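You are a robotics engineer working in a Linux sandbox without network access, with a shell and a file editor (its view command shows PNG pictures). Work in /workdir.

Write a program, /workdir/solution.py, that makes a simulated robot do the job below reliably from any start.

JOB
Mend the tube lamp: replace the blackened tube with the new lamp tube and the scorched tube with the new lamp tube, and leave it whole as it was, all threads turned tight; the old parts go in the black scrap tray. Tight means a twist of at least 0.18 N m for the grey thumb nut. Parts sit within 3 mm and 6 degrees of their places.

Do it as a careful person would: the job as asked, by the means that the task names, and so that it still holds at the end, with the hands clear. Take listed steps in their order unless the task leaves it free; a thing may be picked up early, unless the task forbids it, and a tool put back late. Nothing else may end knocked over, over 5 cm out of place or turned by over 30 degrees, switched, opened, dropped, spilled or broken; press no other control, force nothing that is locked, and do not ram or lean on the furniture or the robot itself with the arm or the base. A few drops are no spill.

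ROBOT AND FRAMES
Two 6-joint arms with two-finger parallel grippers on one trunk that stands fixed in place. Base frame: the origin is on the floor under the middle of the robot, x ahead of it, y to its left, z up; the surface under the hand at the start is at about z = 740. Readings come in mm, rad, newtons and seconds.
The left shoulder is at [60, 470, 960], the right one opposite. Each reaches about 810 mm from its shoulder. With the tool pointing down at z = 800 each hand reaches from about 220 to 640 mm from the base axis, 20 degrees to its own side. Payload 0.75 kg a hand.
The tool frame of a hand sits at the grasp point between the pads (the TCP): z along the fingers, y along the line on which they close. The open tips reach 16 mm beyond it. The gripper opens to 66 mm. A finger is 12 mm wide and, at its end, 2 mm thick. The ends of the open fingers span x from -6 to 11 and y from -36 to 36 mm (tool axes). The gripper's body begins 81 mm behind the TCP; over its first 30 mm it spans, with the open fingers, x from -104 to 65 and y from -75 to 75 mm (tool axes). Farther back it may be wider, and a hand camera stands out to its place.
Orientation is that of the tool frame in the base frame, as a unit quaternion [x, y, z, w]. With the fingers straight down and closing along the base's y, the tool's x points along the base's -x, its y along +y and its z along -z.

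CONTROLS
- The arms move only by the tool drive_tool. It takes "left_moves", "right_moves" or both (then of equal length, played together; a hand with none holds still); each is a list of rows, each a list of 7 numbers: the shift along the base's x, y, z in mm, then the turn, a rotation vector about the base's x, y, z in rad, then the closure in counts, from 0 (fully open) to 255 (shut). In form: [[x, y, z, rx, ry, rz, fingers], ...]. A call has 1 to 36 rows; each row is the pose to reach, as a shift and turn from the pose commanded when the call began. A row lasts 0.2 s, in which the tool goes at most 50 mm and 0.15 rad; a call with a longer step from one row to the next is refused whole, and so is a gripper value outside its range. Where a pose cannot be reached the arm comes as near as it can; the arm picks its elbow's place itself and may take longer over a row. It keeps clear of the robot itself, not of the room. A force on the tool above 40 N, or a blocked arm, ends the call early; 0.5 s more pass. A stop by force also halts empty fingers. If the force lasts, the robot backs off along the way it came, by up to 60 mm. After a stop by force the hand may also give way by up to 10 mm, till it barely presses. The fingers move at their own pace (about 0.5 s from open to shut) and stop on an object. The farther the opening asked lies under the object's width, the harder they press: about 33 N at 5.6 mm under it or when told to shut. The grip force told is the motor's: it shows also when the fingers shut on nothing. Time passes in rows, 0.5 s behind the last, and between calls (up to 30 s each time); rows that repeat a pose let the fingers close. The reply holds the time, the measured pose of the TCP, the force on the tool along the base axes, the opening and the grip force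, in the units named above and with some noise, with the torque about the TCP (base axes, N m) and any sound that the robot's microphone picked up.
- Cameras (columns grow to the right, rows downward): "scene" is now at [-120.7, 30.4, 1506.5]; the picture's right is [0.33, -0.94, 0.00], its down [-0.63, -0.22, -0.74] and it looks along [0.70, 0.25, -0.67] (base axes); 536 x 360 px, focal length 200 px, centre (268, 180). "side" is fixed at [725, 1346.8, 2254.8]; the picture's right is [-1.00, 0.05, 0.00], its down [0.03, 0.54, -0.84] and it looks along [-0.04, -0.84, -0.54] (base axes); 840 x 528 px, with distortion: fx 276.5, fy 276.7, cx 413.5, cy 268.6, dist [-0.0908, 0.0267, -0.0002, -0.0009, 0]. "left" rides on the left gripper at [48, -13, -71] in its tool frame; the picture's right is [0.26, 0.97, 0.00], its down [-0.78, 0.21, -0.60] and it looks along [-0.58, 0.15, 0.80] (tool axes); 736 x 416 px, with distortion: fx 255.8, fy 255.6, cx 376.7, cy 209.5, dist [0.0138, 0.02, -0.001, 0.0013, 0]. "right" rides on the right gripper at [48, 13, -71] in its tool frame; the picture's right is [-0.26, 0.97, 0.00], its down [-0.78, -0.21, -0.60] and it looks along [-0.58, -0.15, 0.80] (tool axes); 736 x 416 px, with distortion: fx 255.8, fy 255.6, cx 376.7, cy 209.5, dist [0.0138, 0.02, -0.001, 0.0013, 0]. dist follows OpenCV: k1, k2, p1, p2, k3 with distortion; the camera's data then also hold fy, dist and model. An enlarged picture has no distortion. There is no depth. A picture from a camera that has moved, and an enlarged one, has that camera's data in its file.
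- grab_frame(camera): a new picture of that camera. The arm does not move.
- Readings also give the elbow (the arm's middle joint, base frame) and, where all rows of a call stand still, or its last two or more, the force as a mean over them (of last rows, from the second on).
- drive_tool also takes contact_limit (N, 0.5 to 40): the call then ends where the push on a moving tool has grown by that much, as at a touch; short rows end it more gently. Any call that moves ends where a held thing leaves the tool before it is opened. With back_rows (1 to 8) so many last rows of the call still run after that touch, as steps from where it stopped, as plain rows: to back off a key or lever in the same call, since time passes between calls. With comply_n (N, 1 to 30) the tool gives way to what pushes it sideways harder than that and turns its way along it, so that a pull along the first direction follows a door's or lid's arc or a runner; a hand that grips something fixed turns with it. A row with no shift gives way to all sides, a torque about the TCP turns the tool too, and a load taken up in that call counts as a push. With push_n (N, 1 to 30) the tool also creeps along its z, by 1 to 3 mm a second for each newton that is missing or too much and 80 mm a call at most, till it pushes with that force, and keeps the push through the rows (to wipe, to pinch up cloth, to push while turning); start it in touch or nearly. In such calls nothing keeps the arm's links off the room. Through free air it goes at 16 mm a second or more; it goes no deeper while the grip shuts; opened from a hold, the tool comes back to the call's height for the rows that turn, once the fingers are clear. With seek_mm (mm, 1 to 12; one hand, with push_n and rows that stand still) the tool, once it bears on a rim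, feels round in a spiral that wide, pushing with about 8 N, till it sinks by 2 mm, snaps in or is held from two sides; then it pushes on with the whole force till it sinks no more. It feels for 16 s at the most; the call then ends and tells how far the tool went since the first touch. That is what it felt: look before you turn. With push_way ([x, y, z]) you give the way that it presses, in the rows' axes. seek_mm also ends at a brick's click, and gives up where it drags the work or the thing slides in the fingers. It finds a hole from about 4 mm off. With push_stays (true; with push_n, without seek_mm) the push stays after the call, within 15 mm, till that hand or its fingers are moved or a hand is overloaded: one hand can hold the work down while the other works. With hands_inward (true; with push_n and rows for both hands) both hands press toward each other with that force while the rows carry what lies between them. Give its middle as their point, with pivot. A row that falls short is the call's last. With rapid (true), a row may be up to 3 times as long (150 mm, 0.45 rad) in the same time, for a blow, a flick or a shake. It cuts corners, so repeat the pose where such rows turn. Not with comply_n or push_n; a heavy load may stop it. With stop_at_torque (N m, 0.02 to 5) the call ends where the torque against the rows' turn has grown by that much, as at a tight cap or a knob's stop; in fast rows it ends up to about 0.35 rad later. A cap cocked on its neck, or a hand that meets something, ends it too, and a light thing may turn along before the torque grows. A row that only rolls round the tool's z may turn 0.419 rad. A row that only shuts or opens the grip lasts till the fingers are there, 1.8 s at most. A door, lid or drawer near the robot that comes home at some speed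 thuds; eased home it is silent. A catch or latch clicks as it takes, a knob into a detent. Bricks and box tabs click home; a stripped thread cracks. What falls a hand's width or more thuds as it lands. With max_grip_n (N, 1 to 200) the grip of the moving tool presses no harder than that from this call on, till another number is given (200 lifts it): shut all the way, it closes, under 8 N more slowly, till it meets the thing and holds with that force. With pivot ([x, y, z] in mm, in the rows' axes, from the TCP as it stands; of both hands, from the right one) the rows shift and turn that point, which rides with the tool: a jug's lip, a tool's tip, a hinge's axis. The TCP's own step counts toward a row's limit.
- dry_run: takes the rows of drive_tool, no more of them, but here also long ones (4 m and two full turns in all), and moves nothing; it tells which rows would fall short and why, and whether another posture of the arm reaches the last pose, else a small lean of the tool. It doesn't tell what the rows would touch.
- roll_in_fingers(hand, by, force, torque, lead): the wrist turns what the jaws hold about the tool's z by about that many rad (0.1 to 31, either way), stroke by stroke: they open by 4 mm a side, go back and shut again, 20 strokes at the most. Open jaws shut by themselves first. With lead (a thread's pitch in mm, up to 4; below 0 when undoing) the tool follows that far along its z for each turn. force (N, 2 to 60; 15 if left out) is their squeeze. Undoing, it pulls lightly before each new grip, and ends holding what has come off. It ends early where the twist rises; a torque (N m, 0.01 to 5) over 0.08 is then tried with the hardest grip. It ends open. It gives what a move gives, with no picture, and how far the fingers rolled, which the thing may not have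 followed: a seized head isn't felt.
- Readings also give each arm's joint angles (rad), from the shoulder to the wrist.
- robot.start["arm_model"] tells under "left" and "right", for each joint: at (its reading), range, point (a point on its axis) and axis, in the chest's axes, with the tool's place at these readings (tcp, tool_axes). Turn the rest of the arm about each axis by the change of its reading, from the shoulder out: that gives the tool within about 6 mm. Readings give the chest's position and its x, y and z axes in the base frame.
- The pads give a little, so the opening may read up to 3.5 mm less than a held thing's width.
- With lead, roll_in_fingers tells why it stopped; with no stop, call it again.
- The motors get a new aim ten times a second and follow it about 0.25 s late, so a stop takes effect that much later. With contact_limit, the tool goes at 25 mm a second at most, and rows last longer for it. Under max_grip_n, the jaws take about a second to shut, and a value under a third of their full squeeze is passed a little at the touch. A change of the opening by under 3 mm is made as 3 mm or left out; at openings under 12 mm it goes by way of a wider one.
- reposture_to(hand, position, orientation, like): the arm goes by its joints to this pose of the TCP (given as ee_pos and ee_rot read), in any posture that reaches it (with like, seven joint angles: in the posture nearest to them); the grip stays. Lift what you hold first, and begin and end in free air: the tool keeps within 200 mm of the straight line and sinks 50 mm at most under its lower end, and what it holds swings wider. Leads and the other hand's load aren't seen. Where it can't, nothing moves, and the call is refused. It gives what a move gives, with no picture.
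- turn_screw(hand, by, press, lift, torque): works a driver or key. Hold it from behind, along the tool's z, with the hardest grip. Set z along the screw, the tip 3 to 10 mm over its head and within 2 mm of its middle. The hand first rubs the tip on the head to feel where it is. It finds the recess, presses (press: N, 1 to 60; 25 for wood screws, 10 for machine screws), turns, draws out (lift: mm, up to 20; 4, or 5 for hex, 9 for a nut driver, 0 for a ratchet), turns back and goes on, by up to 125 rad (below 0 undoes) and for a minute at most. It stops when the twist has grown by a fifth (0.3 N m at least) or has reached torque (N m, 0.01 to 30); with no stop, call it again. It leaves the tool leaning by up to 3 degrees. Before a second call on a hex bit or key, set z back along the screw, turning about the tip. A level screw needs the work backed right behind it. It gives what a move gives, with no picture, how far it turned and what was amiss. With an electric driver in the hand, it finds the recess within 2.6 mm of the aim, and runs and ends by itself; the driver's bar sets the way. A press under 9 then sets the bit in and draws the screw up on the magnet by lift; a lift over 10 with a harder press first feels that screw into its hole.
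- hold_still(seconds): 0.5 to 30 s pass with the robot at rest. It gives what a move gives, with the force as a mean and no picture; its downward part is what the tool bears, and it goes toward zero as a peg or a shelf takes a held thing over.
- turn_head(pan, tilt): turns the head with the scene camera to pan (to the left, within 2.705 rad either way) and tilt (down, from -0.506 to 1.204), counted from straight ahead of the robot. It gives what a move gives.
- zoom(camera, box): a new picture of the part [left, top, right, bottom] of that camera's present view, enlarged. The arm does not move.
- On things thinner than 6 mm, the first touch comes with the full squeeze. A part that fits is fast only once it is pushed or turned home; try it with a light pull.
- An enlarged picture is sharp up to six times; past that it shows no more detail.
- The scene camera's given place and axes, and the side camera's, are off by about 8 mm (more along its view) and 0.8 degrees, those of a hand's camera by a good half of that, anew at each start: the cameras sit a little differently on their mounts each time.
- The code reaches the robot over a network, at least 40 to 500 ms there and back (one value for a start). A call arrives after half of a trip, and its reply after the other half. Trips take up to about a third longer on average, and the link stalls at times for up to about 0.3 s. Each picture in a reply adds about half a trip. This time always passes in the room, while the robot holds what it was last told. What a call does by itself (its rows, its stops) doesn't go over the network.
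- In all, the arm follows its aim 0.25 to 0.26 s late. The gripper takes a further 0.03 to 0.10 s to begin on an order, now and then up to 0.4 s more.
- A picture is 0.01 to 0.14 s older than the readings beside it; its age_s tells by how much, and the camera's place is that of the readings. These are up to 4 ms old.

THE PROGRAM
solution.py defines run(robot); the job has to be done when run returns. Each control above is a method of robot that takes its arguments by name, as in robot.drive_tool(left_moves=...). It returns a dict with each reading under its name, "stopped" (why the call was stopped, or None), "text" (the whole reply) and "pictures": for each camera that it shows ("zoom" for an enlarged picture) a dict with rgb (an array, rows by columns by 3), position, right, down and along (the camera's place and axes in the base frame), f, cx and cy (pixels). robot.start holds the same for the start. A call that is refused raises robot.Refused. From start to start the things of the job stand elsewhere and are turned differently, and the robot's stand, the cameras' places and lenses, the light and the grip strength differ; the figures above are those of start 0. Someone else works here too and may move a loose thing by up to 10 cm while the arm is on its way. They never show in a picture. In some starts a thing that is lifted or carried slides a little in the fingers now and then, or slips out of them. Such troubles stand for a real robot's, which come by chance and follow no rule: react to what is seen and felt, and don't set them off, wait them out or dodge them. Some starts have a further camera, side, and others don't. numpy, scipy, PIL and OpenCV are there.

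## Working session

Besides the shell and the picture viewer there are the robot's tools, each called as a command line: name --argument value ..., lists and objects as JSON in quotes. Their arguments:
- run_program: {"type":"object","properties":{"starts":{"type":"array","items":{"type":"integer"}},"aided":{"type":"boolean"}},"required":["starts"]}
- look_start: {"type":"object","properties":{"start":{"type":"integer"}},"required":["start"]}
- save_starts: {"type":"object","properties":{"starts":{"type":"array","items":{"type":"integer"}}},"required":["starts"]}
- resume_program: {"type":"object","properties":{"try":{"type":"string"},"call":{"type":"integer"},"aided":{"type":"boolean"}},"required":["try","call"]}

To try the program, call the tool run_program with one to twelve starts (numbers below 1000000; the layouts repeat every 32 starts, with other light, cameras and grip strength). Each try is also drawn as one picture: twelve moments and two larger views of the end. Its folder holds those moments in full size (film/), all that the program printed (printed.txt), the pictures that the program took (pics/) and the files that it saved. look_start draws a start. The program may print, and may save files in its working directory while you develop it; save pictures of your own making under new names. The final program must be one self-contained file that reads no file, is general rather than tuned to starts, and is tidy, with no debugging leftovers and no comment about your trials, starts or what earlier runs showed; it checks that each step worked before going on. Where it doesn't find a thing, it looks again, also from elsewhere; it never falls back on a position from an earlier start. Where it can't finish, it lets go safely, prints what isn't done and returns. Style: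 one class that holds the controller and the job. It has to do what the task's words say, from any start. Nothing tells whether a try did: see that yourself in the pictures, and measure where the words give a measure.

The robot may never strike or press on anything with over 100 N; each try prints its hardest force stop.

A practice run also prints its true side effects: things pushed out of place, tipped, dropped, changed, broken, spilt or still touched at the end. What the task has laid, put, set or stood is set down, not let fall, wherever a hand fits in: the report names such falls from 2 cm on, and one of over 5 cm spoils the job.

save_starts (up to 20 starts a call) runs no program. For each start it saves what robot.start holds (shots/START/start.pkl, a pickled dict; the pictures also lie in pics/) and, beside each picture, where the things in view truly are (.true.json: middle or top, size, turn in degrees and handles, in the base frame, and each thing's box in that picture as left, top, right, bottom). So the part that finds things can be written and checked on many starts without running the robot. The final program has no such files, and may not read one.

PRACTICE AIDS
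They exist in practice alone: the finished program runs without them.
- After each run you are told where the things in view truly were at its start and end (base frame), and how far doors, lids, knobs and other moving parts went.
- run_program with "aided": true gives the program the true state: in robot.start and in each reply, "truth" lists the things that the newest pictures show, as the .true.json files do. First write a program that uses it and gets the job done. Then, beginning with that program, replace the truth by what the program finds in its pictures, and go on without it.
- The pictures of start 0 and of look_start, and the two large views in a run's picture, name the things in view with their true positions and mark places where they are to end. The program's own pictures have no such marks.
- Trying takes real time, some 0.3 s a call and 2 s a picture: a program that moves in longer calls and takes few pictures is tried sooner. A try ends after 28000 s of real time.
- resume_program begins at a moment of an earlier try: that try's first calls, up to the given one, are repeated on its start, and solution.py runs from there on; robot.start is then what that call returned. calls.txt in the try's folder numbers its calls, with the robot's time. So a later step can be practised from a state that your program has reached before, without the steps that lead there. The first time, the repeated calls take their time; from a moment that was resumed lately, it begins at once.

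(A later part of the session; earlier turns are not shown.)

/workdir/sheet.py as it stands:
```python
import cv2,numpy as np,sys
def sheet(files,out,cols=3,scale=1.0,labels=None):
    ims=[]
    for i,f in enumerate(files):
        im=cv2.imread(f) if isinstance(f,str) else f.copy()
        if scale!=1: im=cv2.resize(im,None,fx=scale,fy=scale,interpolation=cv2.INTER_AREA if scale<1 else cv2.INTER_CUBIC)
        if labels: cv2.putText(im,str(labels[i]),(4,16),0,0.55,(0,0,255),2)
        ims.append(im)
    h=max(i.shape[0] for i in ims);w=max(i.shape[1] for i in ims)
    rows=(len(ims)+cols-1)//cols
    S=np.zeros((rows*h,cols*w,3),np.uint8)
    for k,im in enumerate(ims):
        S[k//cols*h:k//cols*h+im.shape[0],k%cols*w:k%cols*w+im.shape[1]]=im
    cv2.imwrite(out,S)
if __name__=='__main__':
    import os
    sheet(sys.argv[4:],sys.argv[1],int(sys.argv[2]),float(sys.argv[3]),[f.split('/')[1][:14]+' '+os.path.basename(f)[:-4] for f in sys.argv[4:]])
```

View /workdir/v/a.png

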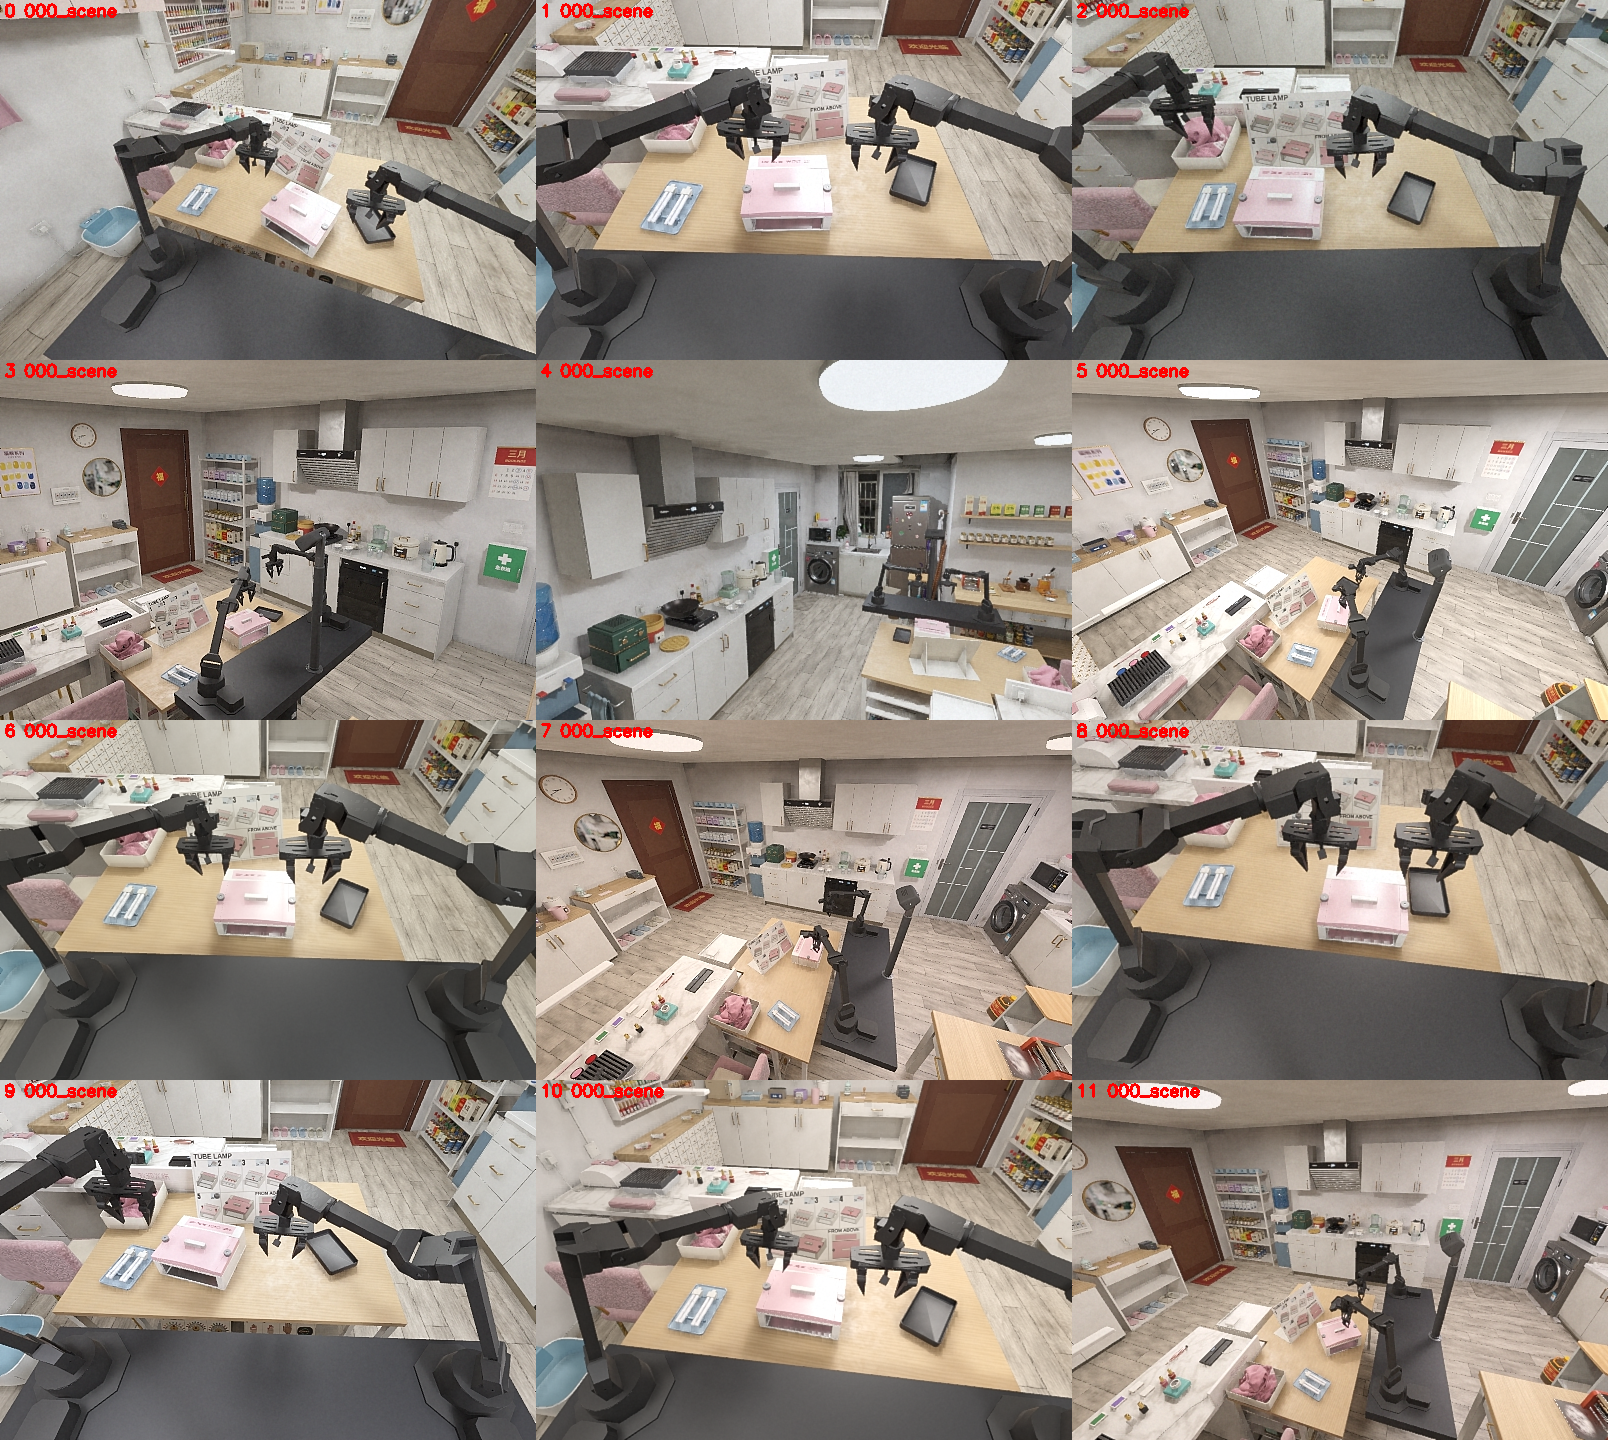

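```bash
cd /workdir; cat > solution.py <<'E'
import numpy as np, time
from scipy.spatial.transform import Rotation as Rot
def run(robot):
    s=robot.start
    print(s.get('truth'))
    r=robot.drive_tool(left_moves=[[0,20*(i+1),0,0,0,0,0] for i in range(12)], right_moves=[[0,-20*(i+1),0,0,0,0,0] for i in range(12)])
    print(r['text']); print(r.keys(), r['pictures'].keys())
    r=robot.grab_frame(camera='scene')
    print(r['text'])
    r=robot.zoom(camera='scene',box=[190,50,330,150])
    print(r['text'], {k:v for k,v in r['pictures']['zoom'].items() if k!='rgb'})
    r=robot.zoom(camera='scene',box=[190,140,310,240])
    r=robot.zoom(camera='scene',box=[90,165,180,245])
    r=robot.zoom(camera='left',box=[200,0,500,200])
    r=robot.grab_frame(camera='left')
E
```

```text
(no output)
```

run_program --starts '[1]' --aided true

```text
start 1: the program ran to its end; ended at 7 s after 7 calls; force stops 0; side effects: none; picture: runs/004_start1/film.png
truly, at the start (base frame, mm): tube lamp middle [412.0, 66.0, 799.0], turned -87.0 degrees; lamp hood middle [379.0, 65.0, 851.0], turned -87.0 degrees; lamp tube middle [381.0, 483.0, 762.0], turned -99.0 degrees; lamp tube middle [372.0, 426.0, 762.0], turned -99.0 degrees; grey thumb nut middle [374.0, 187.0, 855.0], turned -87.0 degrees; grey thumb nut middle [385.0, -57.0, 855.0], turned -87.0 degrees; black scrap tray top [518.0, -381.0, 744.0], turned -114.0 degrees; black scrap tray middle [518.0, -381.0, 755.0], turned -114.0 degrees; blue tube tray middle [380.0, 454.0, 752.0], turned -99.0 degrees
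truly, at the end (base frame, mm): tube lamp middle [412.0, 66.0, 799.0], turned -87.0 degrees; lamp hood middle [379.0, 65.0, 851.0], turned -87.0 degrees; lamp tube middle [381.0, 483.0, 762.0], turned -99.0 degrees; lamp tube middle [372.0, 426.0, 762.0], turned -99.0 degrees; grey thumb nut middle [374.0, 187.0, 855.0], turned -87.0 degrees; grey thumb nut middle [385.0, -57.0, 855.0], turned -87.0 degrees; black scrap tray top [518.0, -381.0, 744.0], turned -114.0 degrees; blue tube tray middle [380.0, 454.0, 752.0], turned -99.0 degrees; black scrap tray middle [518.0, -381.0, 755.0], turned -114.0 degrees
 {'name': 'lamp tube', 'centre': [372.0, 426.0, 762.0], 'size': [32.0, 20.0, 153.0], 'yaw': -99.0, 'tilt': 90, 'foot_top_z': [752.0, 772.0]}, {'name': 'grey thumb nut', 'centre': [374.0, 187.0, 855.0], 'size': [26.0, 26.0, 14.0], 'yaw': -87.0, 'tilt': 0, 'foot_top_z': [848.0, 862.0]}, {'name': 'grey thumb nut', 'centre': [385.0, -57.0, 855.0], 'size': [26.0, 26.0, 14.0], 'yaw': -87.0, 'tilt': 0, 'foot_top_z': [848.0, 862.0]}, {'name': 'black scrap tray', 'top': [518.0, -381.0, 744.0], 'size': [124.0, 204.0], 'yaw': -114.0}, {'name': 'black scrap tray', 'centre': [518.0, -381.0, 755.0], 'size': [130.0, 210.0, 30.0], 'yaw': -114.0, 'tilt': 0, 'foot_top_z': [740.0, 770.0]}, {'name': 'blue tube tray', 'centre': [380.0, 454.0, 752.0], 'size': [130.0, 200.0, 24.0], 'yaw': -99.0, 'tilt': 0, 'foot_top_z': [740.0, 764.0]}]
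time_s: 3.1
left_ee_pos: [328.6, 371.3, 1048.2]
left_ee_rot: [0.001, 1.0, 0.002, -0.011]
left_wrist_force: [5.0, -1.9, 2.1]
left_torque: [0.02, 0.15, 0.01]
left_gripper_width: 66.0
left_finger_force: 0.1
left_joint angles: [0.349, -0.225, 0.0, 1.855, 0.003, 1.532, 0.346]
left_elbow: [50.9, 473.2, 1265.9]
right_ee_pos: [321.0, -389.0, 1031.9]
right_ee_rot: [-0.002, 1.0, 0.0, -0.008]
right_wrist_force: [4.9, 2.8, 1.5]
right_torque: [-0.01, -0.05, -0.04]
right_gripper_width: 66.0
right_finger_force: 0.1
right_joint angles: [0.297, -0.267, 0.0, 1.95, 0.005, 1.475, 0.291]
right_elbow: [39.1, -476.1, 1265.0]
left joints allow a turn about the tool's z of: [3.316, -2.618]
right joints allow a turn about the tool's z of: [2.618, -3.316]
chest position: [0.1, 0.0, 960.0]
chest axes: [[1.0, 0.0, 0.0], [0.0, 1.0, 0.0], [0.0, 0.0, 1.0]]
head pan, tilt: [0.03, 0.873]
dict_keys(['stopped', 'text', 'time_s', 'left_ee_pos', 'left_ee_rot', 'left_wrist_force', 'left_torque', 'left_gripper_width', 'left_finger_force', 'left_joint angles', 'left_elbow', 'right_ee_pos', 'right_ee_rot', 'right_wrist_force', 'right_torque', 'right_gripper_width', 'right_finger_force', 'right_joint angles', 'right_elbow', "left joints allow a turn about the tool's z of", "right joints allow a turn about the tool's z of", 'chest position', 'chest axes', 'head pan, tilt', 'truth', 'pictures']) dict_keys([])
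taken
3.60 times; it has an f, cx and cy of its own {'position': array([-123.2,    2.4, 1494.2]), 'right': array([ 0.0291, -0.9996,  0.    ]), 'down': array([-0.7654, -0.0222, -0.6432]), 'along': array([ 0.6429,  0.0187, -0.7657]), 'f': 970.7, 'cx': 296.8, 'cy': 468.0, 'age_s': 0.038}
```

```bash
cd /workdir; ls -R runs/004_start1; cat runs/004_start1/calls.txt; python3 sheet.py v/a.png 2 1.5 $(ls runs/004_start1/pics/*zoom*.png | head -4)
```

```text
runs/004_start1:
calls.txt
film
film.png
pics
printed.txt
solution.py

runs/004_start1/film:
00_0s.png
01_0s.png
02_0s.png
03_4s.png
04_4s.png
05_4s.png
06_4s.png
07_4s.png
08_4s.png
09_7s.png
10_7s.png
11_7s.png

runs/004_start1/pics:
000_left.json
000_left.png
000_right.json
000_right.png
000_scene.json
000_scene.png
000_side.json
000_side.png
002_scene.json
002_scene.png
003_zoom.json
003_zoom.png
004_zoom.json
004_zoom.png
005_zoom.json
005_zoom.png
006_zoom.json
006_zoom.png
007_left.json
007_left.png
1 3.1 s drive_tool
2 3.5 s grab_frame
3 4.1 s zoom
4 4.6 s zoom
5 5.3 s zoom
6 5.8 s zoom
7 6.5 s grab_frame
```

View /workdir/v/a.png

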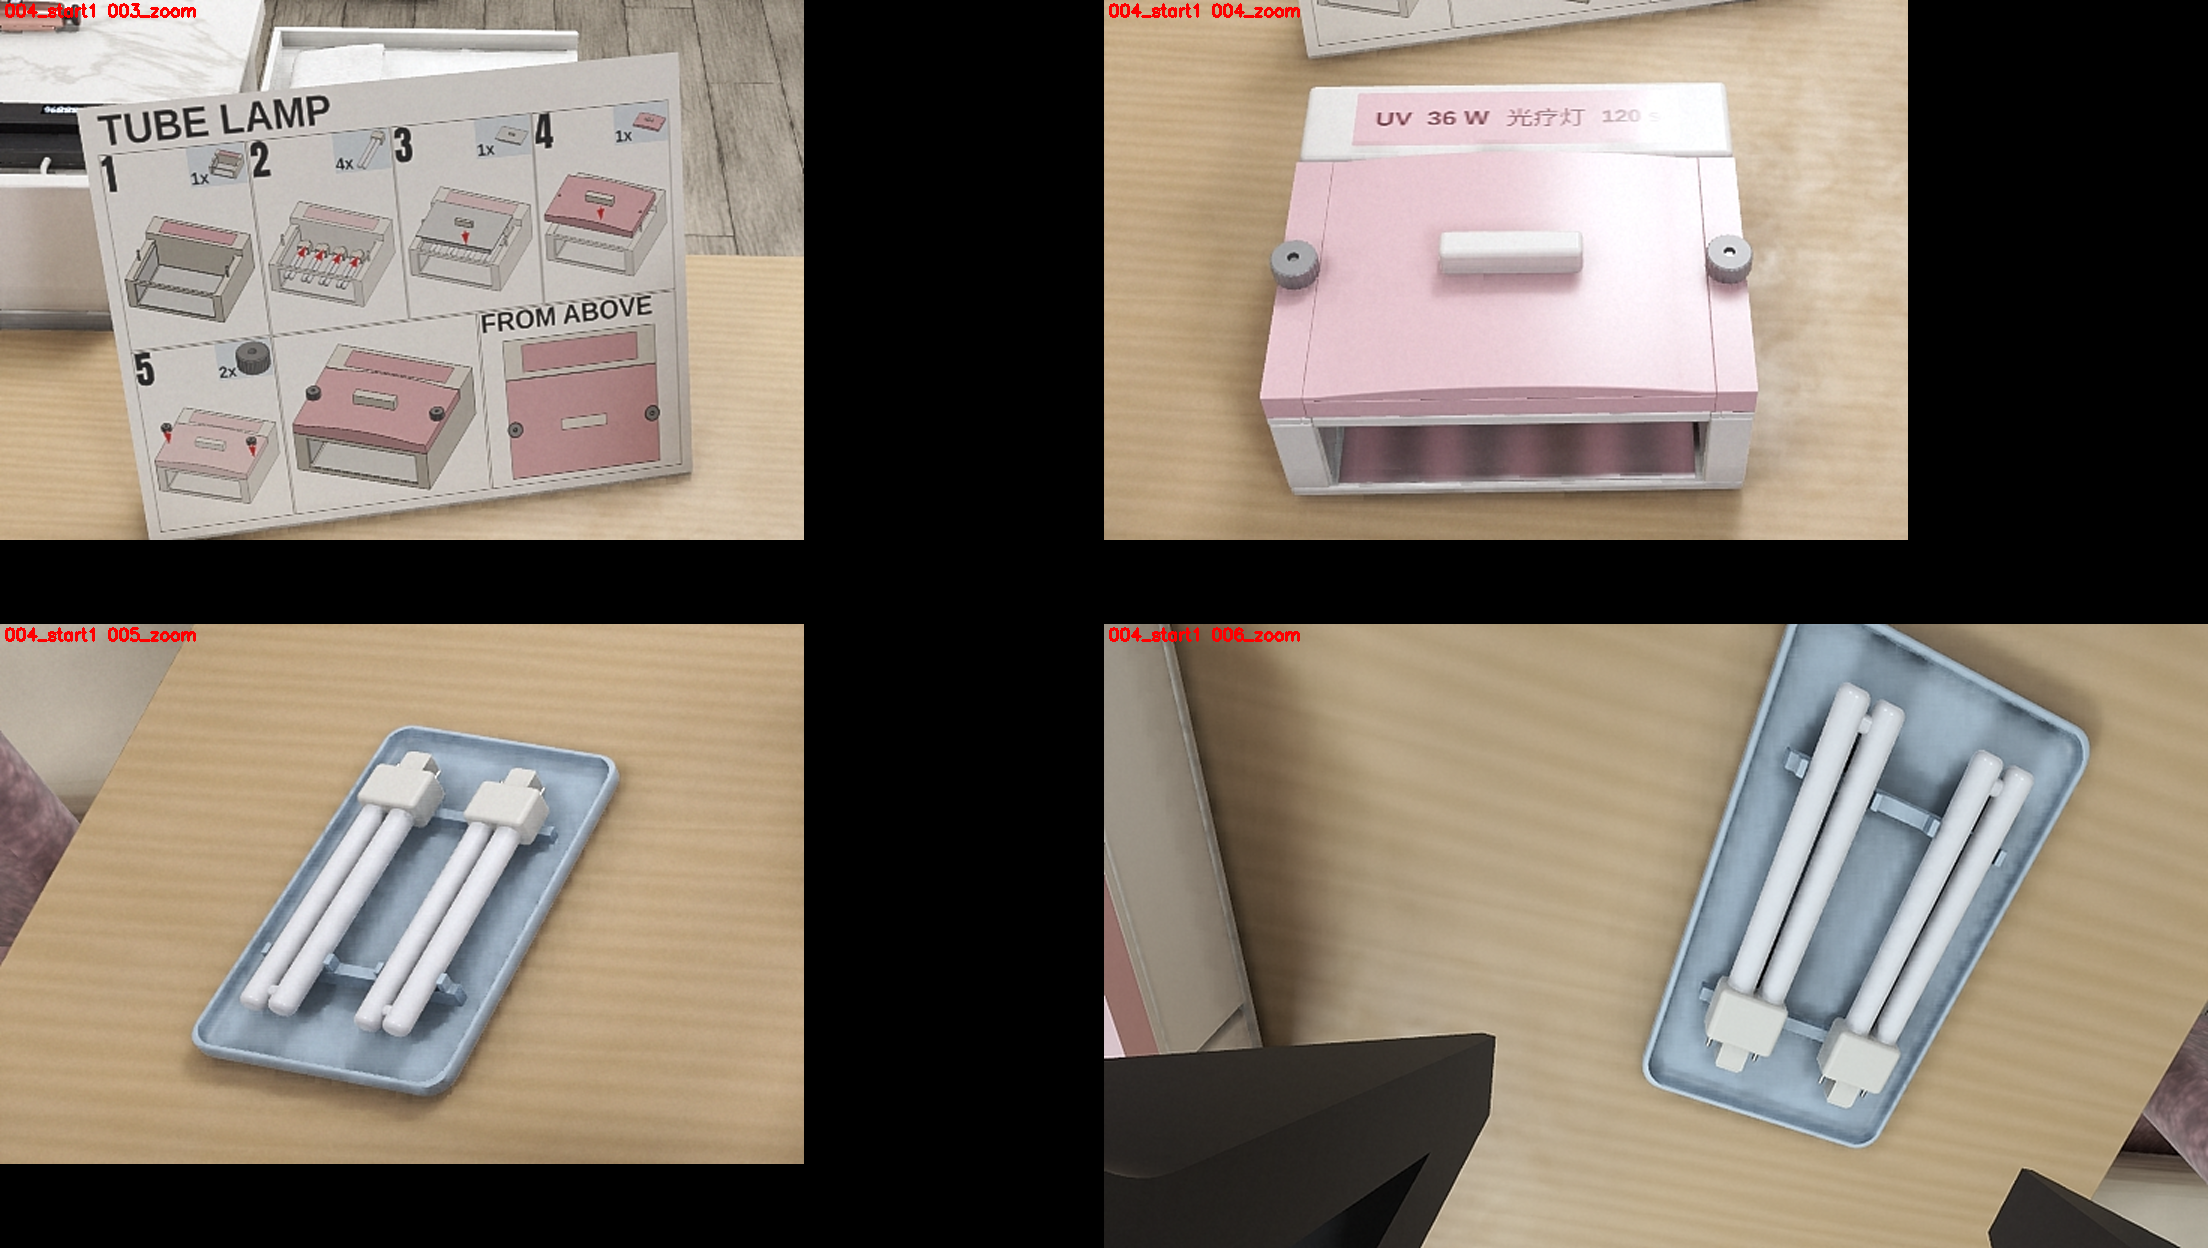

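```bash
cd /workdir; cat > truth.py <<'E'
import json,glob,pickle,numpy as np
def things(s):
    th={}
    for f in glob.glob(f'shots/{s}/pics/*.true.json'):
        for t in json.load(open(f))['things']:
            if 'centre' in t and 'size' in t:
                th[(t['name'],tuple(t['centre']))]=t
    out={}
    for k,t in sorted(th.items()): out.setdefault(t['name'],[]).append(t)
    return out
if __name__=='__main__':
  SL=np.array([60,470]);SR=np.array([60,-470])
  for s in range(32):
    T=things(s);h=T['lamp hood'][0];c=np.array(h['centre'][:2]);a=np.radians(h['yaw'])
    X=np.array([np.cos(a),np.sin(a)]);Y=np.array([-X[1],X[0]])
    d=lambda p:f"{np.linalg.norm(p-SL):4.0f}/{np.linalg.norm(p-SR):4.0f}"
    print(f"{s:2d} yaw{h['yaw']:5.0f} nutL",d(c-122*X),'nutR',d(c+122*X),'hood',d(c),'sock',*[d(c+x*X+60*Y) for x in(-75,-25,25,75)],'scrap',d(np.array(T['black scrap tray'][0]['centre'][:2])) if 'black scrap tray' in T else None)
E
python3 truth.py
```

```text
 0 yaw -109 nutL  474/ 781 nutR  586/ 544 hood  519/ 662 sock  544/ 750  562/ 702  583/ 655  608/ 607 scrap  846/ 550
 1 yaw  -87 nutL  422/ 727 nutR  619/ 526 hood  516/ 623 sock  498/ 719  534/ 678  572/ 639  611/ 601 scrap  966/ 467
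 2 yaw  -93 nutL  339/ 819 nutR  502/ 592 hood  411/ 704 sock  415/ 796  442/ 750  472/ 705  506/ 661 scrap  847/ 403
 3 yaw  -96 nutL  538/ 610 nutR  734/ 407 hood  632/ 504 sock  613/ 600  650/ 559  688/ 520  728/ 482 scrap  943/ 423
 4 yaw  -89 nutL  453/ 704 nutR  649/ 503 hood  546/ 600 sock  528/ 696  564/ 655  602/ 616  642/ 579 scrap  784/ 509
 5 yaw  -72 nutL  405/ 756 nutR  623/ 600 hood  511/ 672 sock  478/ 766  519/ 734  562/ 704  605/ 676 scrap  867/ 512
 6 yaw  -92 nutL  435/ 724 nutR  621/ 512 hood  522/ 615 sock  511/ 710  545/ 667  580/ 625  618/ 585 scrap  852/ 435
 7 yaw  -89 nutL  562/ 631 nutR  766/ 459 hood  661/ 538 sock  637/ 634  675/ 599  715/ 566  756/ 535 scrap  921/ 486
 8 yaw  -89 nutL  462/ 643 nutR  673/ 440 hood  564/ 537 sock  536/ 633  576/ 592  617/ 553  659/ 516 scrap  840/ 495
 9 yaw -104 nutL  463/ 981 nutR  504/ 746 hood  469/ 863 sock  522/ 952  525/ 904  532/ 857  545/ 811 scrap  867/ 569
10 yaw  -94 nutL  445/ 764 nutR  611/ 550 hood  520/ 655 sock  521/ 749  550/ 706  581/ 664  616/ 623 scrap  903/ 405
11 yaw -142 nutL  541/ 841 nutR  493/ 612 hood  503/ 725 sock  580/ 779  567/ 731  558/ 683  553/ 635 scrap  885/ 509
12 yaw -101 nutL  473/ 766 nutR  617/ 541 hood  536/ 651 sock  548/ 744  572/ 699  599/ 655  629/ 611 scrap  850/ 445
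13 yaw  -79 nutL  446/ 686 nutR  665/ 514 hood  553/ 594 sock  518/ 689  560/ 654  603/ 621  647/ 590 scrap  906/ 394
14 yaw  -85 nutL  430/ 837 nutR  597/ 644 hood  506/ 737 sock  506/ 833  535/ 794  567/ 756  601/ 720 scrap  769/ 406
15 yaw -106 nutL  441/ 798 nutR  560/ 562 hood  489/ 679 sock  513/ 768  531/ 720  554/ 673  580/ 626 scrap  805/ 498
16 yaw -125 nutL  479/ 814 nutR  519/ 571 hood  484/ 692 sock  538/ 764  540/ 714  548/ 664  560/ 614 scrap  747/ 456
17 yaw  -77 nutL  426/ 823 nutR  616/ 655 hood  515/ 734 sock  502/ 829  536/ 795  573/ 762  611/ 731 scrap  849/ 368
18 yaw -106 nutL  403/ 893 nutR  483/ 653 hood  428/ 772 sock  468/ 858  478/ 810  493/ 762  512/ 714 scrap  801/ 394
19 yaw -118 nutL  495/ 807 nutR  563/ 564 hood  516/ 685 sock  560/ 767  568/ 717  581/ 668  598/ 619 scrap  729/ 452
20 yaw  -83 nutL  332/1011 nutR  427/ 799 hood  363/ 903 sock  398/ 998  410/ 956  428/ 913  450/ 872 scrap None
21 yaw  -97 nutL  399/ 786 nutR  556/ 559 hood  468/ 671 sock  474/ 763  500/ 717  530/ 672  563/ 628 scrap  883/ 363
22 yaw  -65 nutL  365/ 834 nutR  578/ 694 hood  468/ 758 sock  439/ 851  478/ 821  520/ 794  562/ 769 scrap  767/ 475
23 yaw -137 nutL  514/ 897 nutR  462/ 663 hood  473/ 779 sock  551/ 837  537/ 788  527/ 740  522/ 691 scrap  842/ 502
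24 yaw  -81 nutL  415/ 736 nutR  622/ 551 hood  515/ 638 sock  490/ 735  528/ 697  568/ 661  610/ 627 scrap  922/ 471
25 yaw  -76 nutL  353/ 811 nutR  555/ 629 hood  449/ 715 sock  429/ 811  465/ 774  504/ 739  544/ 705 scrap  703/ 489
26 yaw  -68 nutL  446/ 723 nutR  674/ 594 hood  558/ 650 sock  516/ 742  560/ 714  605/ 689  650/ 667 scrap  870/ 383
27 yaw  -48 nutL  394/ 741 nutR  637/ 678 hood  516/ 700 sock  451/ 780  500/ 764  549/ 752  598/ 743 scrap  871/ 517
28 yaw  -36 nutL  426/ 679 nutR  666/ 673 hood  545/ 665 sock  463/ 730  513/ 726  563/ 725  613/ 727 scrap  936/ 455
29 yaw  -56 nutL  394/ 777 nutR  629/ 681 hood  511/ 720 sock  461/ 806  506/ 785  553/ 766  600/ 751 scrap  938/ 497
30 yaw  -42 nutL  458/ 672 nutR  701/ 653 hood  579/ 651 sock  502/ 720  552/ 713  602/ 710  652/ 710 scrap  820/ 486
31 yaw  -98 nutL  483/ 708 nutR  653/ 491 hood  561/ 597 sock  559/ 691  589/ 647  622/ 605  657/ 563 scrap None
```

```bash
cd /workdir; mkdir -p dev; cat > dev/lib0.py <<'E'
import numpy as np, time, pickle, cv2
from scipy.spatial.transform import Rotation as Rot
np.set_printoptions(precision=2,suppress=True,linewidth=160)
R0=np.diag([-1.,1,-1])
def rz(a): return Rot.from_euler('z',a,degrees=True).as_matrix()
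def ry(a): return Rot.from_euler('y',a,degrees=True).as_matrix()
def rx(a): return Rot.from_euler('x',a,degrees=True).as_matrix()
def tool(yaw,tilt=0,roll=0): return rz(yaw)@ry(-tilt)@rx(roll)@R0
def counts(w): return float(np.clip((66-w)/66*255,0,255))
class B:
    def __init__(s,robot):
        s.r=robot; s.last=robot.start; s.grip={'left':0,'right':0}; s.log=[]; s.truth=robot.start.get('truth'); s.n=0
    def call(s,name,**k):
        r=getattr(s.r,name)(**k); s.n+=1
        if 'left_ee_pos' in r: s.last=r
        if r.get('truth'): s.truth=r['truth']
        return r
    def pose(s,h):
        return np.array(s.last[h+'_ee_pos']),Rot.from_quat(s.last[h+'_ee_rot']).as_matrix()
    def show(s,h,tag=''):
        l=s.last;p,R=s.pose(h)
        print(f"[{s.n}] {tag} t={l['time_s']} p={p} rv={np.degrees(Rot.from_matrix(R@R0.T).as_rotvec())} F={l[h+'_wrist_force']} T={l[h+'_torque']} w={l[h+'_gripper_width']} f={l[h+'_finger_force']} stop={l['stopped']}")
    def rel(s,h,d,rv=(0,0,0),grip=None,step=30,rstep=.12,hold=0,**k):
        d=np.array(d,float);rv=np.array(rv,float)
        if grip is not None: s.grip[h]=grip
        n=int(max(1,np.ceil(np.linalg.norm(d)/step),np.ceil(np.linalg.norm(rv)/rstep)))
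        n=min(n,36-hold)
        rows=[[*(d*(i+1)/n),*(rv*(i+1)/n),s.grip[h]] for i in range(n)]
        rows+=rows[-1:]*hold
        return s.call('drive_tool',**{h+'_moves':[[float(x) for x in r] for r in rows]},**k)
    def go(s,h,p,R,grip=None,fix=0,**k):
        for i in range(1+fix):
            p0,Rr=s.pose(h)
            r=s.rel(h,np.array(p)-p0,Rot.from_matrix(R@Rr.T).as_rotvec(),grip,**k)
        return r
    def pic(s,h,box=None,tag=''):
        r=s.call('grab_frame',camera=h) if box is None else s.call('zoom',camera=h,box=[int(b) for b in box])
        P=r['pictures'][h if box is None else 'zoom']
        s.log.append(dict(n=s.n,hand=h,box=box,tag=tag,pic=P,read={k:v for k,v in s.last.items() if k not in('pictures','text','truth','arm_model')},truth=s.truth))
        return P
    def save(s,name='log.pkl'): pickle.dump(s.log,open(name,'wb'))
    def thing(s,name): return [t for t in s.truth if t['name']==name and 'centre' in t]
E
cat > dev/e1.py <<'E'
def run(robot):
    b=B(robot)
    hood=b.thing('lamp hood')[0]; c=np.array(hood['centre']); yaw=hood['yaw']+90
    b.go('right',[300,-450,1050],tool(0))
    h='left'
    for p,y,t in [((330,130,1040),0,-15),((330,130,1040),-40,-25),((300,100,980),0,0),((350,190,930),0,0),((350,190,900),-60,0),((350,190,900),60,0),((400,250,950),-90,0),((250,150,900),-20,20),((330,450,950),0,-20),((360,450,850),0,0),((330,450,1000),-90,-25)]:
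        b.go(h,p,tool(y,t),hold=2); b.show(h,'view'); b.pic(h)
    b.go(h,(330,300,1000),tool(0,0),hold=2)
    for g in (0,64,128,192,255,0):
        b.rel(h,(0,0,0),grip=g,hold=2); b.show(h,f'grip {g}'); b.pic(h,tag=f'grip{g}')
    for ax in range(3):
        for d in (1,1,1,1,1,-1,-1,-1,-1,-1,3,-3):
            v=np.zeros(3);v[ax]=d
            b.rel(h,v); b.show(h,f'step {v}')
    b.save()
E
cat dev/lib0.py dev/e1.py > solution.py
```

```text
(no output)
```

run_program --starts '[1]' --aided true

```text
start 1: the program ran to its end; ended at 101 s after 72 calls; force stops 0; side effects: none; picture: runs/005_start1/film.png
truly, at the start (base frame, mm): tube lamp middle [412.0, 66.0, 799.0], turned -87.0 degrees; lamp hood middle [379.0, 65.0, 851.0], turned -87.0 degrees; lamp tube middle [381.0, 483.0, 762.0], turned -99.0 degrees; lamp tube middle [372.0, 426.0, 762.0], turned -99.0 degrees; grey thumb nut middle [374.0, 187.0, 855.0], turned -87.0 degrees; grey thumb nut middle [385.0, -57.0, 855.0], turned -87.0 degrees; black scrap tray top [518.0, -381.0, 744.0], turned -114.0 degrees; black scrap tray middle [518.0, -381.0, 755.0], turned -114.0 degrees; blue tube tray middle [380.0, 454.0, 752.0], turned -99.0 degrees
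truly, at the end (base frame, mm): tube lamp middle [412.0, 66.0, 799.0], turned -87.0 degrees; lamp hood middle [379.0, 65.0, 851.0], turned -87.0 degrees; lamp tube middle [381.0, 483.0, 762.0], turned -99.0 degrees; lamp tube middle [372.0, 426.0, 762.0], turned -99.0 degrees; grey thumb nut middle [374.0, 187.0, 855.0], turned -87.0 degrees; grey thumb nut middle [385.0, -57.0, 855.0], turned -87.0 degrees; black scrap tray top [518.0, -381.0, 744.0], turned -114.0 degrees; blue tube tray middle [380.0, 454.0, 752.0], turned -99.0 degrees; black scrap tray middle [518.0, -381.0, 755.0], turned -114.0 degrees
0. -1.  0.] t=82.5 p=[ 332.1  302.3 1002.3] rv=[2.29 0.8  0.23] F=[4.8, -2.3, 1.6] T=[0.03, 0.15, 0.01] w=65.7 f=0.1 stop=None
[56] step [ 0. -1.  0.] t=83.5 p=[ 332.1  302.3 1002.3] rv=[2.29 0.8  0.23] F=[3.2, -0.6, 1.0] T=[-0.01, 0.13, 0.05] w=65.7 f=0.0 stop=None
[57] step [ 0. -1.  0.] t=84.6 p=[ 331.7  301.7 1002.5] rv=[2.29 0.8  0.23] F=[1.2, -0.1, 1.1] T=[0.04, 0.12, 0.01] w=65.7 f=0.0 stop=None
[58] step [ 0. -1.  0.] t=85.7 p=[ 331.1  300.7 1002.2] rv=[2.29 0.8  0.23] F=[1.9, -1.0, -0.4] T=[0.05, 0.13, 0.04] w=65.7 f=0.1 stop=None
[59] step [0. 3. 0.] t=86.8 p=[ 331.1  300.6 1002.2] rv=[2.29 0.8  0.23] F=[3.8, -2.4, 1.5] T=[0.03, 0.12, 0.0] w=65.7 f=0.1 stop=None
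[60] step [ 0. -3.  0.] t=87.9 p=[ 330.6  300.1 1002.3] rv=[2.29 0.8  0.23] F=[0.3, -0.3, -0.6] T=[0.01, 0.11, 0.03] w=65.7 f=0.1 stop=None
[61] step [0. 0. 1.] t=89.0 p=[ 330.6  300.  1002.3] rv=[2.29 0.8  0.23] F=[-2.6, 2.0, -2.0] T=[-0.07, -0.13, 0.03] w=65.7 f=0.1 stop=None
[62] step [0. 0. 1.] t=90.1 p=[ 330.4  300.2 1002.4] rv=[2.29 0.92 0.23] F=[-2.2, 2.0, -3.3] T=[-0.06, -0.16, -0.03] w=65.7 f=0.1 stop=None
[63] step [0. 0. 1.] t=91.1 p=[ 330.2  300.2 1003.2] rv=[2.41 1.03 0.11] F=[-2.6, 0.5, -3.1] T=[-0.17, -0.07, -0.03] w=65.7 f=0.0 stop=None
[64] step [0. 0. 1.] t=92.2 p=[ 330.3  300.3 1004. ] rv=[2.41 1.03 0.11] F=[-2.4, 1.1, -3.3] T=[-0.14, -0.08, 0.0] w=65.7 f=0.1 stop=None
[65] step [0. 0. 1.] t=93.2 p=[ 330.1  300.4 1004.2] rv=[2.41 1.15 0.23] F=[-0.5, 1.8, -3.5] T=[-0.11, -0.12, 0.03] w=65.7 f=0.0 stop=None
[66] step [ 0.  0. -1.] t=94.3 p=[ 330.1  300.4 1004.2] rv=[2.41 1.15 0.23] F=[-2.7, 1.8, -3.0] T=[-0.07, 0.0, -0.04] w=65.7 f=0.1 stop=None
[67] step [ 0.  0. -1.] t=95.4 p=[ 330.1  300.4 1004.2] rv=[2.41 1.15 0.23] F=[-1.6, 1.4, -2.6] T=[-0.06, -0.02, -0.01] w=65.7 f=0.1 stop=None
[68] step [ 0.  0. -1.] t=96.4 p=[ 330.5  300.1 1004.2] rv=[2.29 0.92 0.23] F=[0.6, 0.9, 0.1] T=[0.04, 0.14, -0.02] w=65.7 f=0.1 stop=None
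[69] step [ 0.  0. -1.] t=97.5 p=[ 331.1  299.5 1004.2] rv=[2.18 0.8  0.23] F=[1.1, -1.5, 0.9] T=[0.05, 0.15, -0.02] w=65.7 f=0.1 stop=None
[70] step [ 0.  0. -1.] t=98.5 p=[ 331.7  299.1 1004.2] rv=[2.06 0.57 0.23] F=[0.7, -0.6, 1.9] T=[0.06, 0.17, 0.01] w=65.7 f=0.0 stop=None
[71] step [0. 0. 3.] t=99.6 p=[ 330.6  299.9 1004.3] rv=[2.29 0.92 0.23] F=[-0.4, -0.5, -3.1] T=[-0.14, -0.11, -0.02] w=65.7 f=0.0 stop=None
[72] step [ 0.  0. -3.] t=100.6 p=[ 331.3  299.5 1004.2] rv=[2.18 0.69 0.23] F=[2.7, -1.2, 2.0] T=[0.02, 0.18, 0.02] w=65.7 f=0.2 stop=None
```

```bash
cd /workdir; ls runs/005_start1; head -42 runs/005_start1/printed.txt | cut -c1-150; python3 sheet.py v/a.png 3 0.9 $(ls runs/005_start1/pics/*left.png | tail -n +2 | head -12)
```

```text
calls.txt
film
film.png
log.pkl
pics
printed.txt
solution.py
[2] view t=4.6 p=[ 329.2  131.3 1040.9] rv=[ 0.11 14.59  0.23] F=[-5.9, 6.0, -3.4] T=[-0.07, -0.17, 0.05] w=66.0 f=0.1 stop=None
[4] view t=7.8 p=[ 331.1  129.4 1039.8] rv=[  8.13  24.87 -39.02] F=[-7.4, 8.6, -3.4] T=[-0.16, -0.05, 0.02] w=66.0 f=0.0 stop=None
[6] view t=11.0 p=[300.6 100.2 973.5] rv=[ 1.49  0.   -0.46] F=[4.5, -7.9, 0.9] T=[0.09, 0.12, -0.01] w=66.0 f=0.0 stop=None
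[8] view t=13.6 p=[349.3 189.6 933.6] rv=[-0.11  0.34  0.46] F=[5.5, -5.3, -0.8] T=[0.13, 0.08, 0.02] w=66.0 f=0.0 stop=None
[10] view t=17.2 p=[348.9 190.7 907.7] rv=[ -1.8   -0.24 -60.25] F=[1.5, -1.7, 2.2] T=[0.13, 0.09, -0.02] w=66.0 f=0.0 stop=None
[12] view t=22.6 p=[347.8 193.1 896.4] rv=[ 1.2   0.   59.59] F=[-3.8, 4.2, -1.0] T=[-0.11, -0.12, -0.04] w=66.0 f=0.1 stop=None
[14] view t=28.9 p=[399.7 246.5 941.6] rv=[ -1.27   3.31 -89.65] F=[-0.2, 0.1, -3.5] T=[-0.04, -0.15, 0.0] w=66.0 f=0.0 stop=None
[16] view t=32.9 p=[254.3 151.  913. ] rv=[ -1.85 -20.95 -19.57] F=[-0.3, 0.9, 1.1] T=[-0.1, 0.03, -0.01] w=66.0 f=0.0 stop=None
[18] view t=37.0 p=[325.5 446.5 947.2] rv=[-0.12 20.28  0.  ] F=[-4.4, -0.2, -0.4] T=[-0.04, -0.13, 0.02] w=66.0 f=0.1 stop=None
[20] view t=39.6 p=[363.5 451.9 854.3] rv=[ 0.   -0.23 -0.23] F=[1.5, -0.3, 2.9] T=[0.0, 0.13, 0.01] w=66.0 f=0.0 stop=None
[22] view t=44.2 p=[327.7 450.8 991.5] rv=[ 18.43  20.86 -87.94] F=[0.5, 0.2, -3.4] T=[-0.12, -0.15, 0.0] w=66.0 f=0.1 stop=None
[25] grip 0 t=50.2 p=[ 329.2  302.  1000.2] rv=[2.64 0.92 0.23] F=[-2.0, 1.3, -1.9] T=[0.12, 0.13, -0.02] w=66.0 f=0.1 stop=None
[27] grip 64 t=52.6 p=[ 329.3  301.2 1001. ] rv=[2.29 0.92 0.11] F=[-3.1, 1.4, -3.0] T=[0.01, -0.09, -0.05] w=48.8 f=0.2 stop=None
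[29] grip 128 t=54.8 p=[ 329.4  301.1 1001.4] rv=[2.29 0.92 0.11] F=[-2.9, 2.2, -3.4] T=[-0.13, -0.09, 0.02] w=33.0 f=0.0 stop=None
[31] grip 192 t=56.9 p=[ 329.4  301.1 1001.4] rv=[2.29 0.92 0.11] F=[-2.7, 2.3, -2.5] T=[-0.04, -0.01, -0.03] w=15.8 f=0.1 stop=None
[33] grip 255 t=59.0 p=[ 329.4  301.1 1001.4] rv=[2.29 0.92 0.11] F=[-3.5, 1.2, -2.6] T=[-0.03, -0.01, -0.03] w=0.0 f=25.9 stop=None
[35] grip 0 t=61.4 p=[ 329.4  301.  1001.4] rv=[2.29 0.92 0.11] F=[-3.2, 2.3, -1.4] T=[-0.04, 0.01, 0.0] w=65.7 f=0.1 stop=None
[37] step [1. 0. 0.] t=63.0 p=[ 329.9  300.9 1001.8] rv=[2.29 0.8  0.11] F=[-4.9, 2.8, -2.2] T=[-0.03, 0.0, 0.08] w=65.7 f=0.0 stop=None
[38] step [1. 0. 0.] t=64.1 p=[ 330.5  300.4 1002.2] rv=[2.18 0.69 0.23] F=[-3.8, 2.5, -1.6] T=[-0.05, 0.02, 0.01] w=65.7 f=0.1 stop=None
[39] step [1. 0. 0.] t=65.2 p=[ 331.2  300.4 1002.7] rv=[2.18 0.57 0.23] F=[-4.6, 1.8, -3.0] T=[-0.05, -0.02, 0.04] w=65.7 f=0.2 stop=None
[40] step [1. 0. 0.] t=66.2 p=[ 332.3  299.7 1002.2] rv=[2.18 0.69 0.23] F=[-4.2, 2.6, -1.0] T=[-0.06, 0.0, 0.0] w=65.7 f=0.0 stop=None
[41] step [1. 0. 0.] t=67.3 p=[ 334.   299.5 1002.9] rv=[2.06 0.46 0.23] F=[-4.4, 2.3, -3.0] T=[-0.13, -0.1, -0.02] w=65.7 f=0.1 stop=None
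[42] step [-1.  0.  0.] t=68.5 p=[ 334.   299.5 1002.9] rv=[2.06 0.46 0.23] F=[-4.5, 3.2, -2.8] T=[-0.09, -0.13, 0.01] w=65.7 f=0.0 stop=None
[43] step [-1.  0.  0.] t=69.5 p=[ 334.   299.5 1002.9] rv=[2.06 0.46 0.23] F=[-1.7, 1.2, -1.7] T=[-0.05, -0.01, 0.01] w=65.7 f=0.1 stop=None
[44] step [-1.  0.  0.] t=70.6 p=[ 334.   299.6 1002.9] rv=[2.06 0.46 0.23] F=[0.6, 0.2, 0.8] T=[-0.04, 0.01, 0.01] w=65.7 f=0.0 stop=None
[45] step [-1.  0.  0.] t=71.7 p=[ 333.7  299.1 1002.9] rv=[2.06 0.46 0.23] F=[3.1, -1.8, 2.0] T=[-0.02, 0.04, 0.03] w=65.7 f=0.0 stop=None
[46] step [-1.  0.  0.] t=72.8 p=[ 333.3  298.9 1002.6] rv=[2.06 0.57 0.23] F=[3.6, -2.3, 1.0] T=[-0.02, 0.01, 0.0] w=65.7 f=0.0 stop=None
[47] step [3. 0. 0.] t=73.9 p=[ 332.8  299.1 1002.6] rv=[2.18 0.69 0.23] F=[-1.9, 1.7, -3.1] T=[-0.14, -0.11, 0.02] w=65.7 f=0.0 stop=None
[48] step [-3.  0.  0.] t=74.9 p=[ 332.8  299.3 1002.6] rv=[2.18 0.69 0.23] F=[4.3, -3.2, 0.9] T=[-0.04, 0.06, 0.03] w=65.7 f=0.0 stop=None
[49] step [0. 1. 0.] t=76.0 p=[ 332.8  299.3 1002.6] rv=[2.18 0.69 0.23] F=[4.2, -1.9, 1.8] T=[0.0, 0.05, 0.0] w=65.7 f=0.0 stop=None
[50] step [0. 1. 0.] t=77.1 p=[ 332.4  299.7 1002.1] rv=[2.29 0.8  0.23] F=[3.0, -3.2, 0.1] T=[-0.02, -0.01, 0.0] w=65.7 f=0.0 stop=None
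[51] step [0. 1. 0.] t=78.2 p=[ 332.8  300.2 1002.1] rv=[2.29 0.8  0.23] F=[6.0, -2.9, 0.9] T=[-0.05, -0.01, 0.03] w=65.7 f=0.0 stop=None
[52] step [0. 1. 0.] t=79.2 p=[ 333.1  301.5 1002.1] rv=[2.29 0.8  0.34] F=[5.4, -4.3, 0.7] T=[-0.08, 0.06, 0.04] w=65.7 f=0.0 stop=None
[53] step [0. 1. 0.] t=80.3 p=[ 332.5  302.8 1002.3] rv=[2.29 0.8  0.23] F=[5.7, -3.5, 0.7] T=[-0.04, 0.03, 0.01] w=65.7 f=0.1 stop=None
[54] step [ 0. -1.  0.] t=81.4 p=[ 332.4  302.8 1002.3] rv=[2.29 0.8  0.23] F=[2.8, -2.9, -0.1] T=[-0.1, -0.03, -0.01] w=65.7 f=0.0 stop=None
[55] step [ 0. -1.  0.] t=82.5 p=[ 332.1  302.3 1002.3] rv=[2.29 0.8  0.23] F=[4.8, -2.3, 1.6] T=[0.03, 0.15, 0.01] w=65.7 f=0.1 stop=None
[56] step [ 0. -1.  0.] t=83.5 p=[ 332.1  302.3 1002.3] rv=[2.29 0.8  0.23] F=[3.2, -0.6, 1.0] T=[-0.01, 0.13, 0.05] w=65.7 f=0.0 stop=None
[57] step [ 0. -1.  0.] t=84.6 p=[ 331.7  301.7 1002.5] rv=[2.29 0.8  0.23] F=[1.2, -0.1, 1.1] T=[0.04, 0.12, 0.01] w=65.7 f=0.0 stop=None
[58] step [ 0. -1.  0.] t=85.7 p=[ 331.1  300.7 1002.2] rv=[2.29 0.8  0.23] F=[1.9, -1.0, -0.4] T=[0.05, 0.13, 0.04] w=65.7 f=0.1 stop=None
[59] step [0. 3. 0.] t=86.8 p=[ 331.1  300.6 1002.2] rv=[2.29 0.8  0.23] F=[3.8, -2.4, 1.5] T=[0.03, 0.12, 0.0] w=65.7 f=0.1 stop=None
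[60] step [ 0. -3.  0.] t=87.9 p=[ 330.6  300.1 1002.3] rv=[2.29 0.8  0.23] F=[0.3, -0.3, -0.6] T=[0.01, 0.11, 0.03] w=65.7 f=0.1 stop=None
[61] step [0. 0. 1.] t=89.0 p=[ 330.6  300.  1002.3] rv=[2.29 0.8  0.23] F=[-2.6, 2.0, -2.0] T=[-0.07, -0.13, 0.03] w=65.7 f=0.1 stop=None
```

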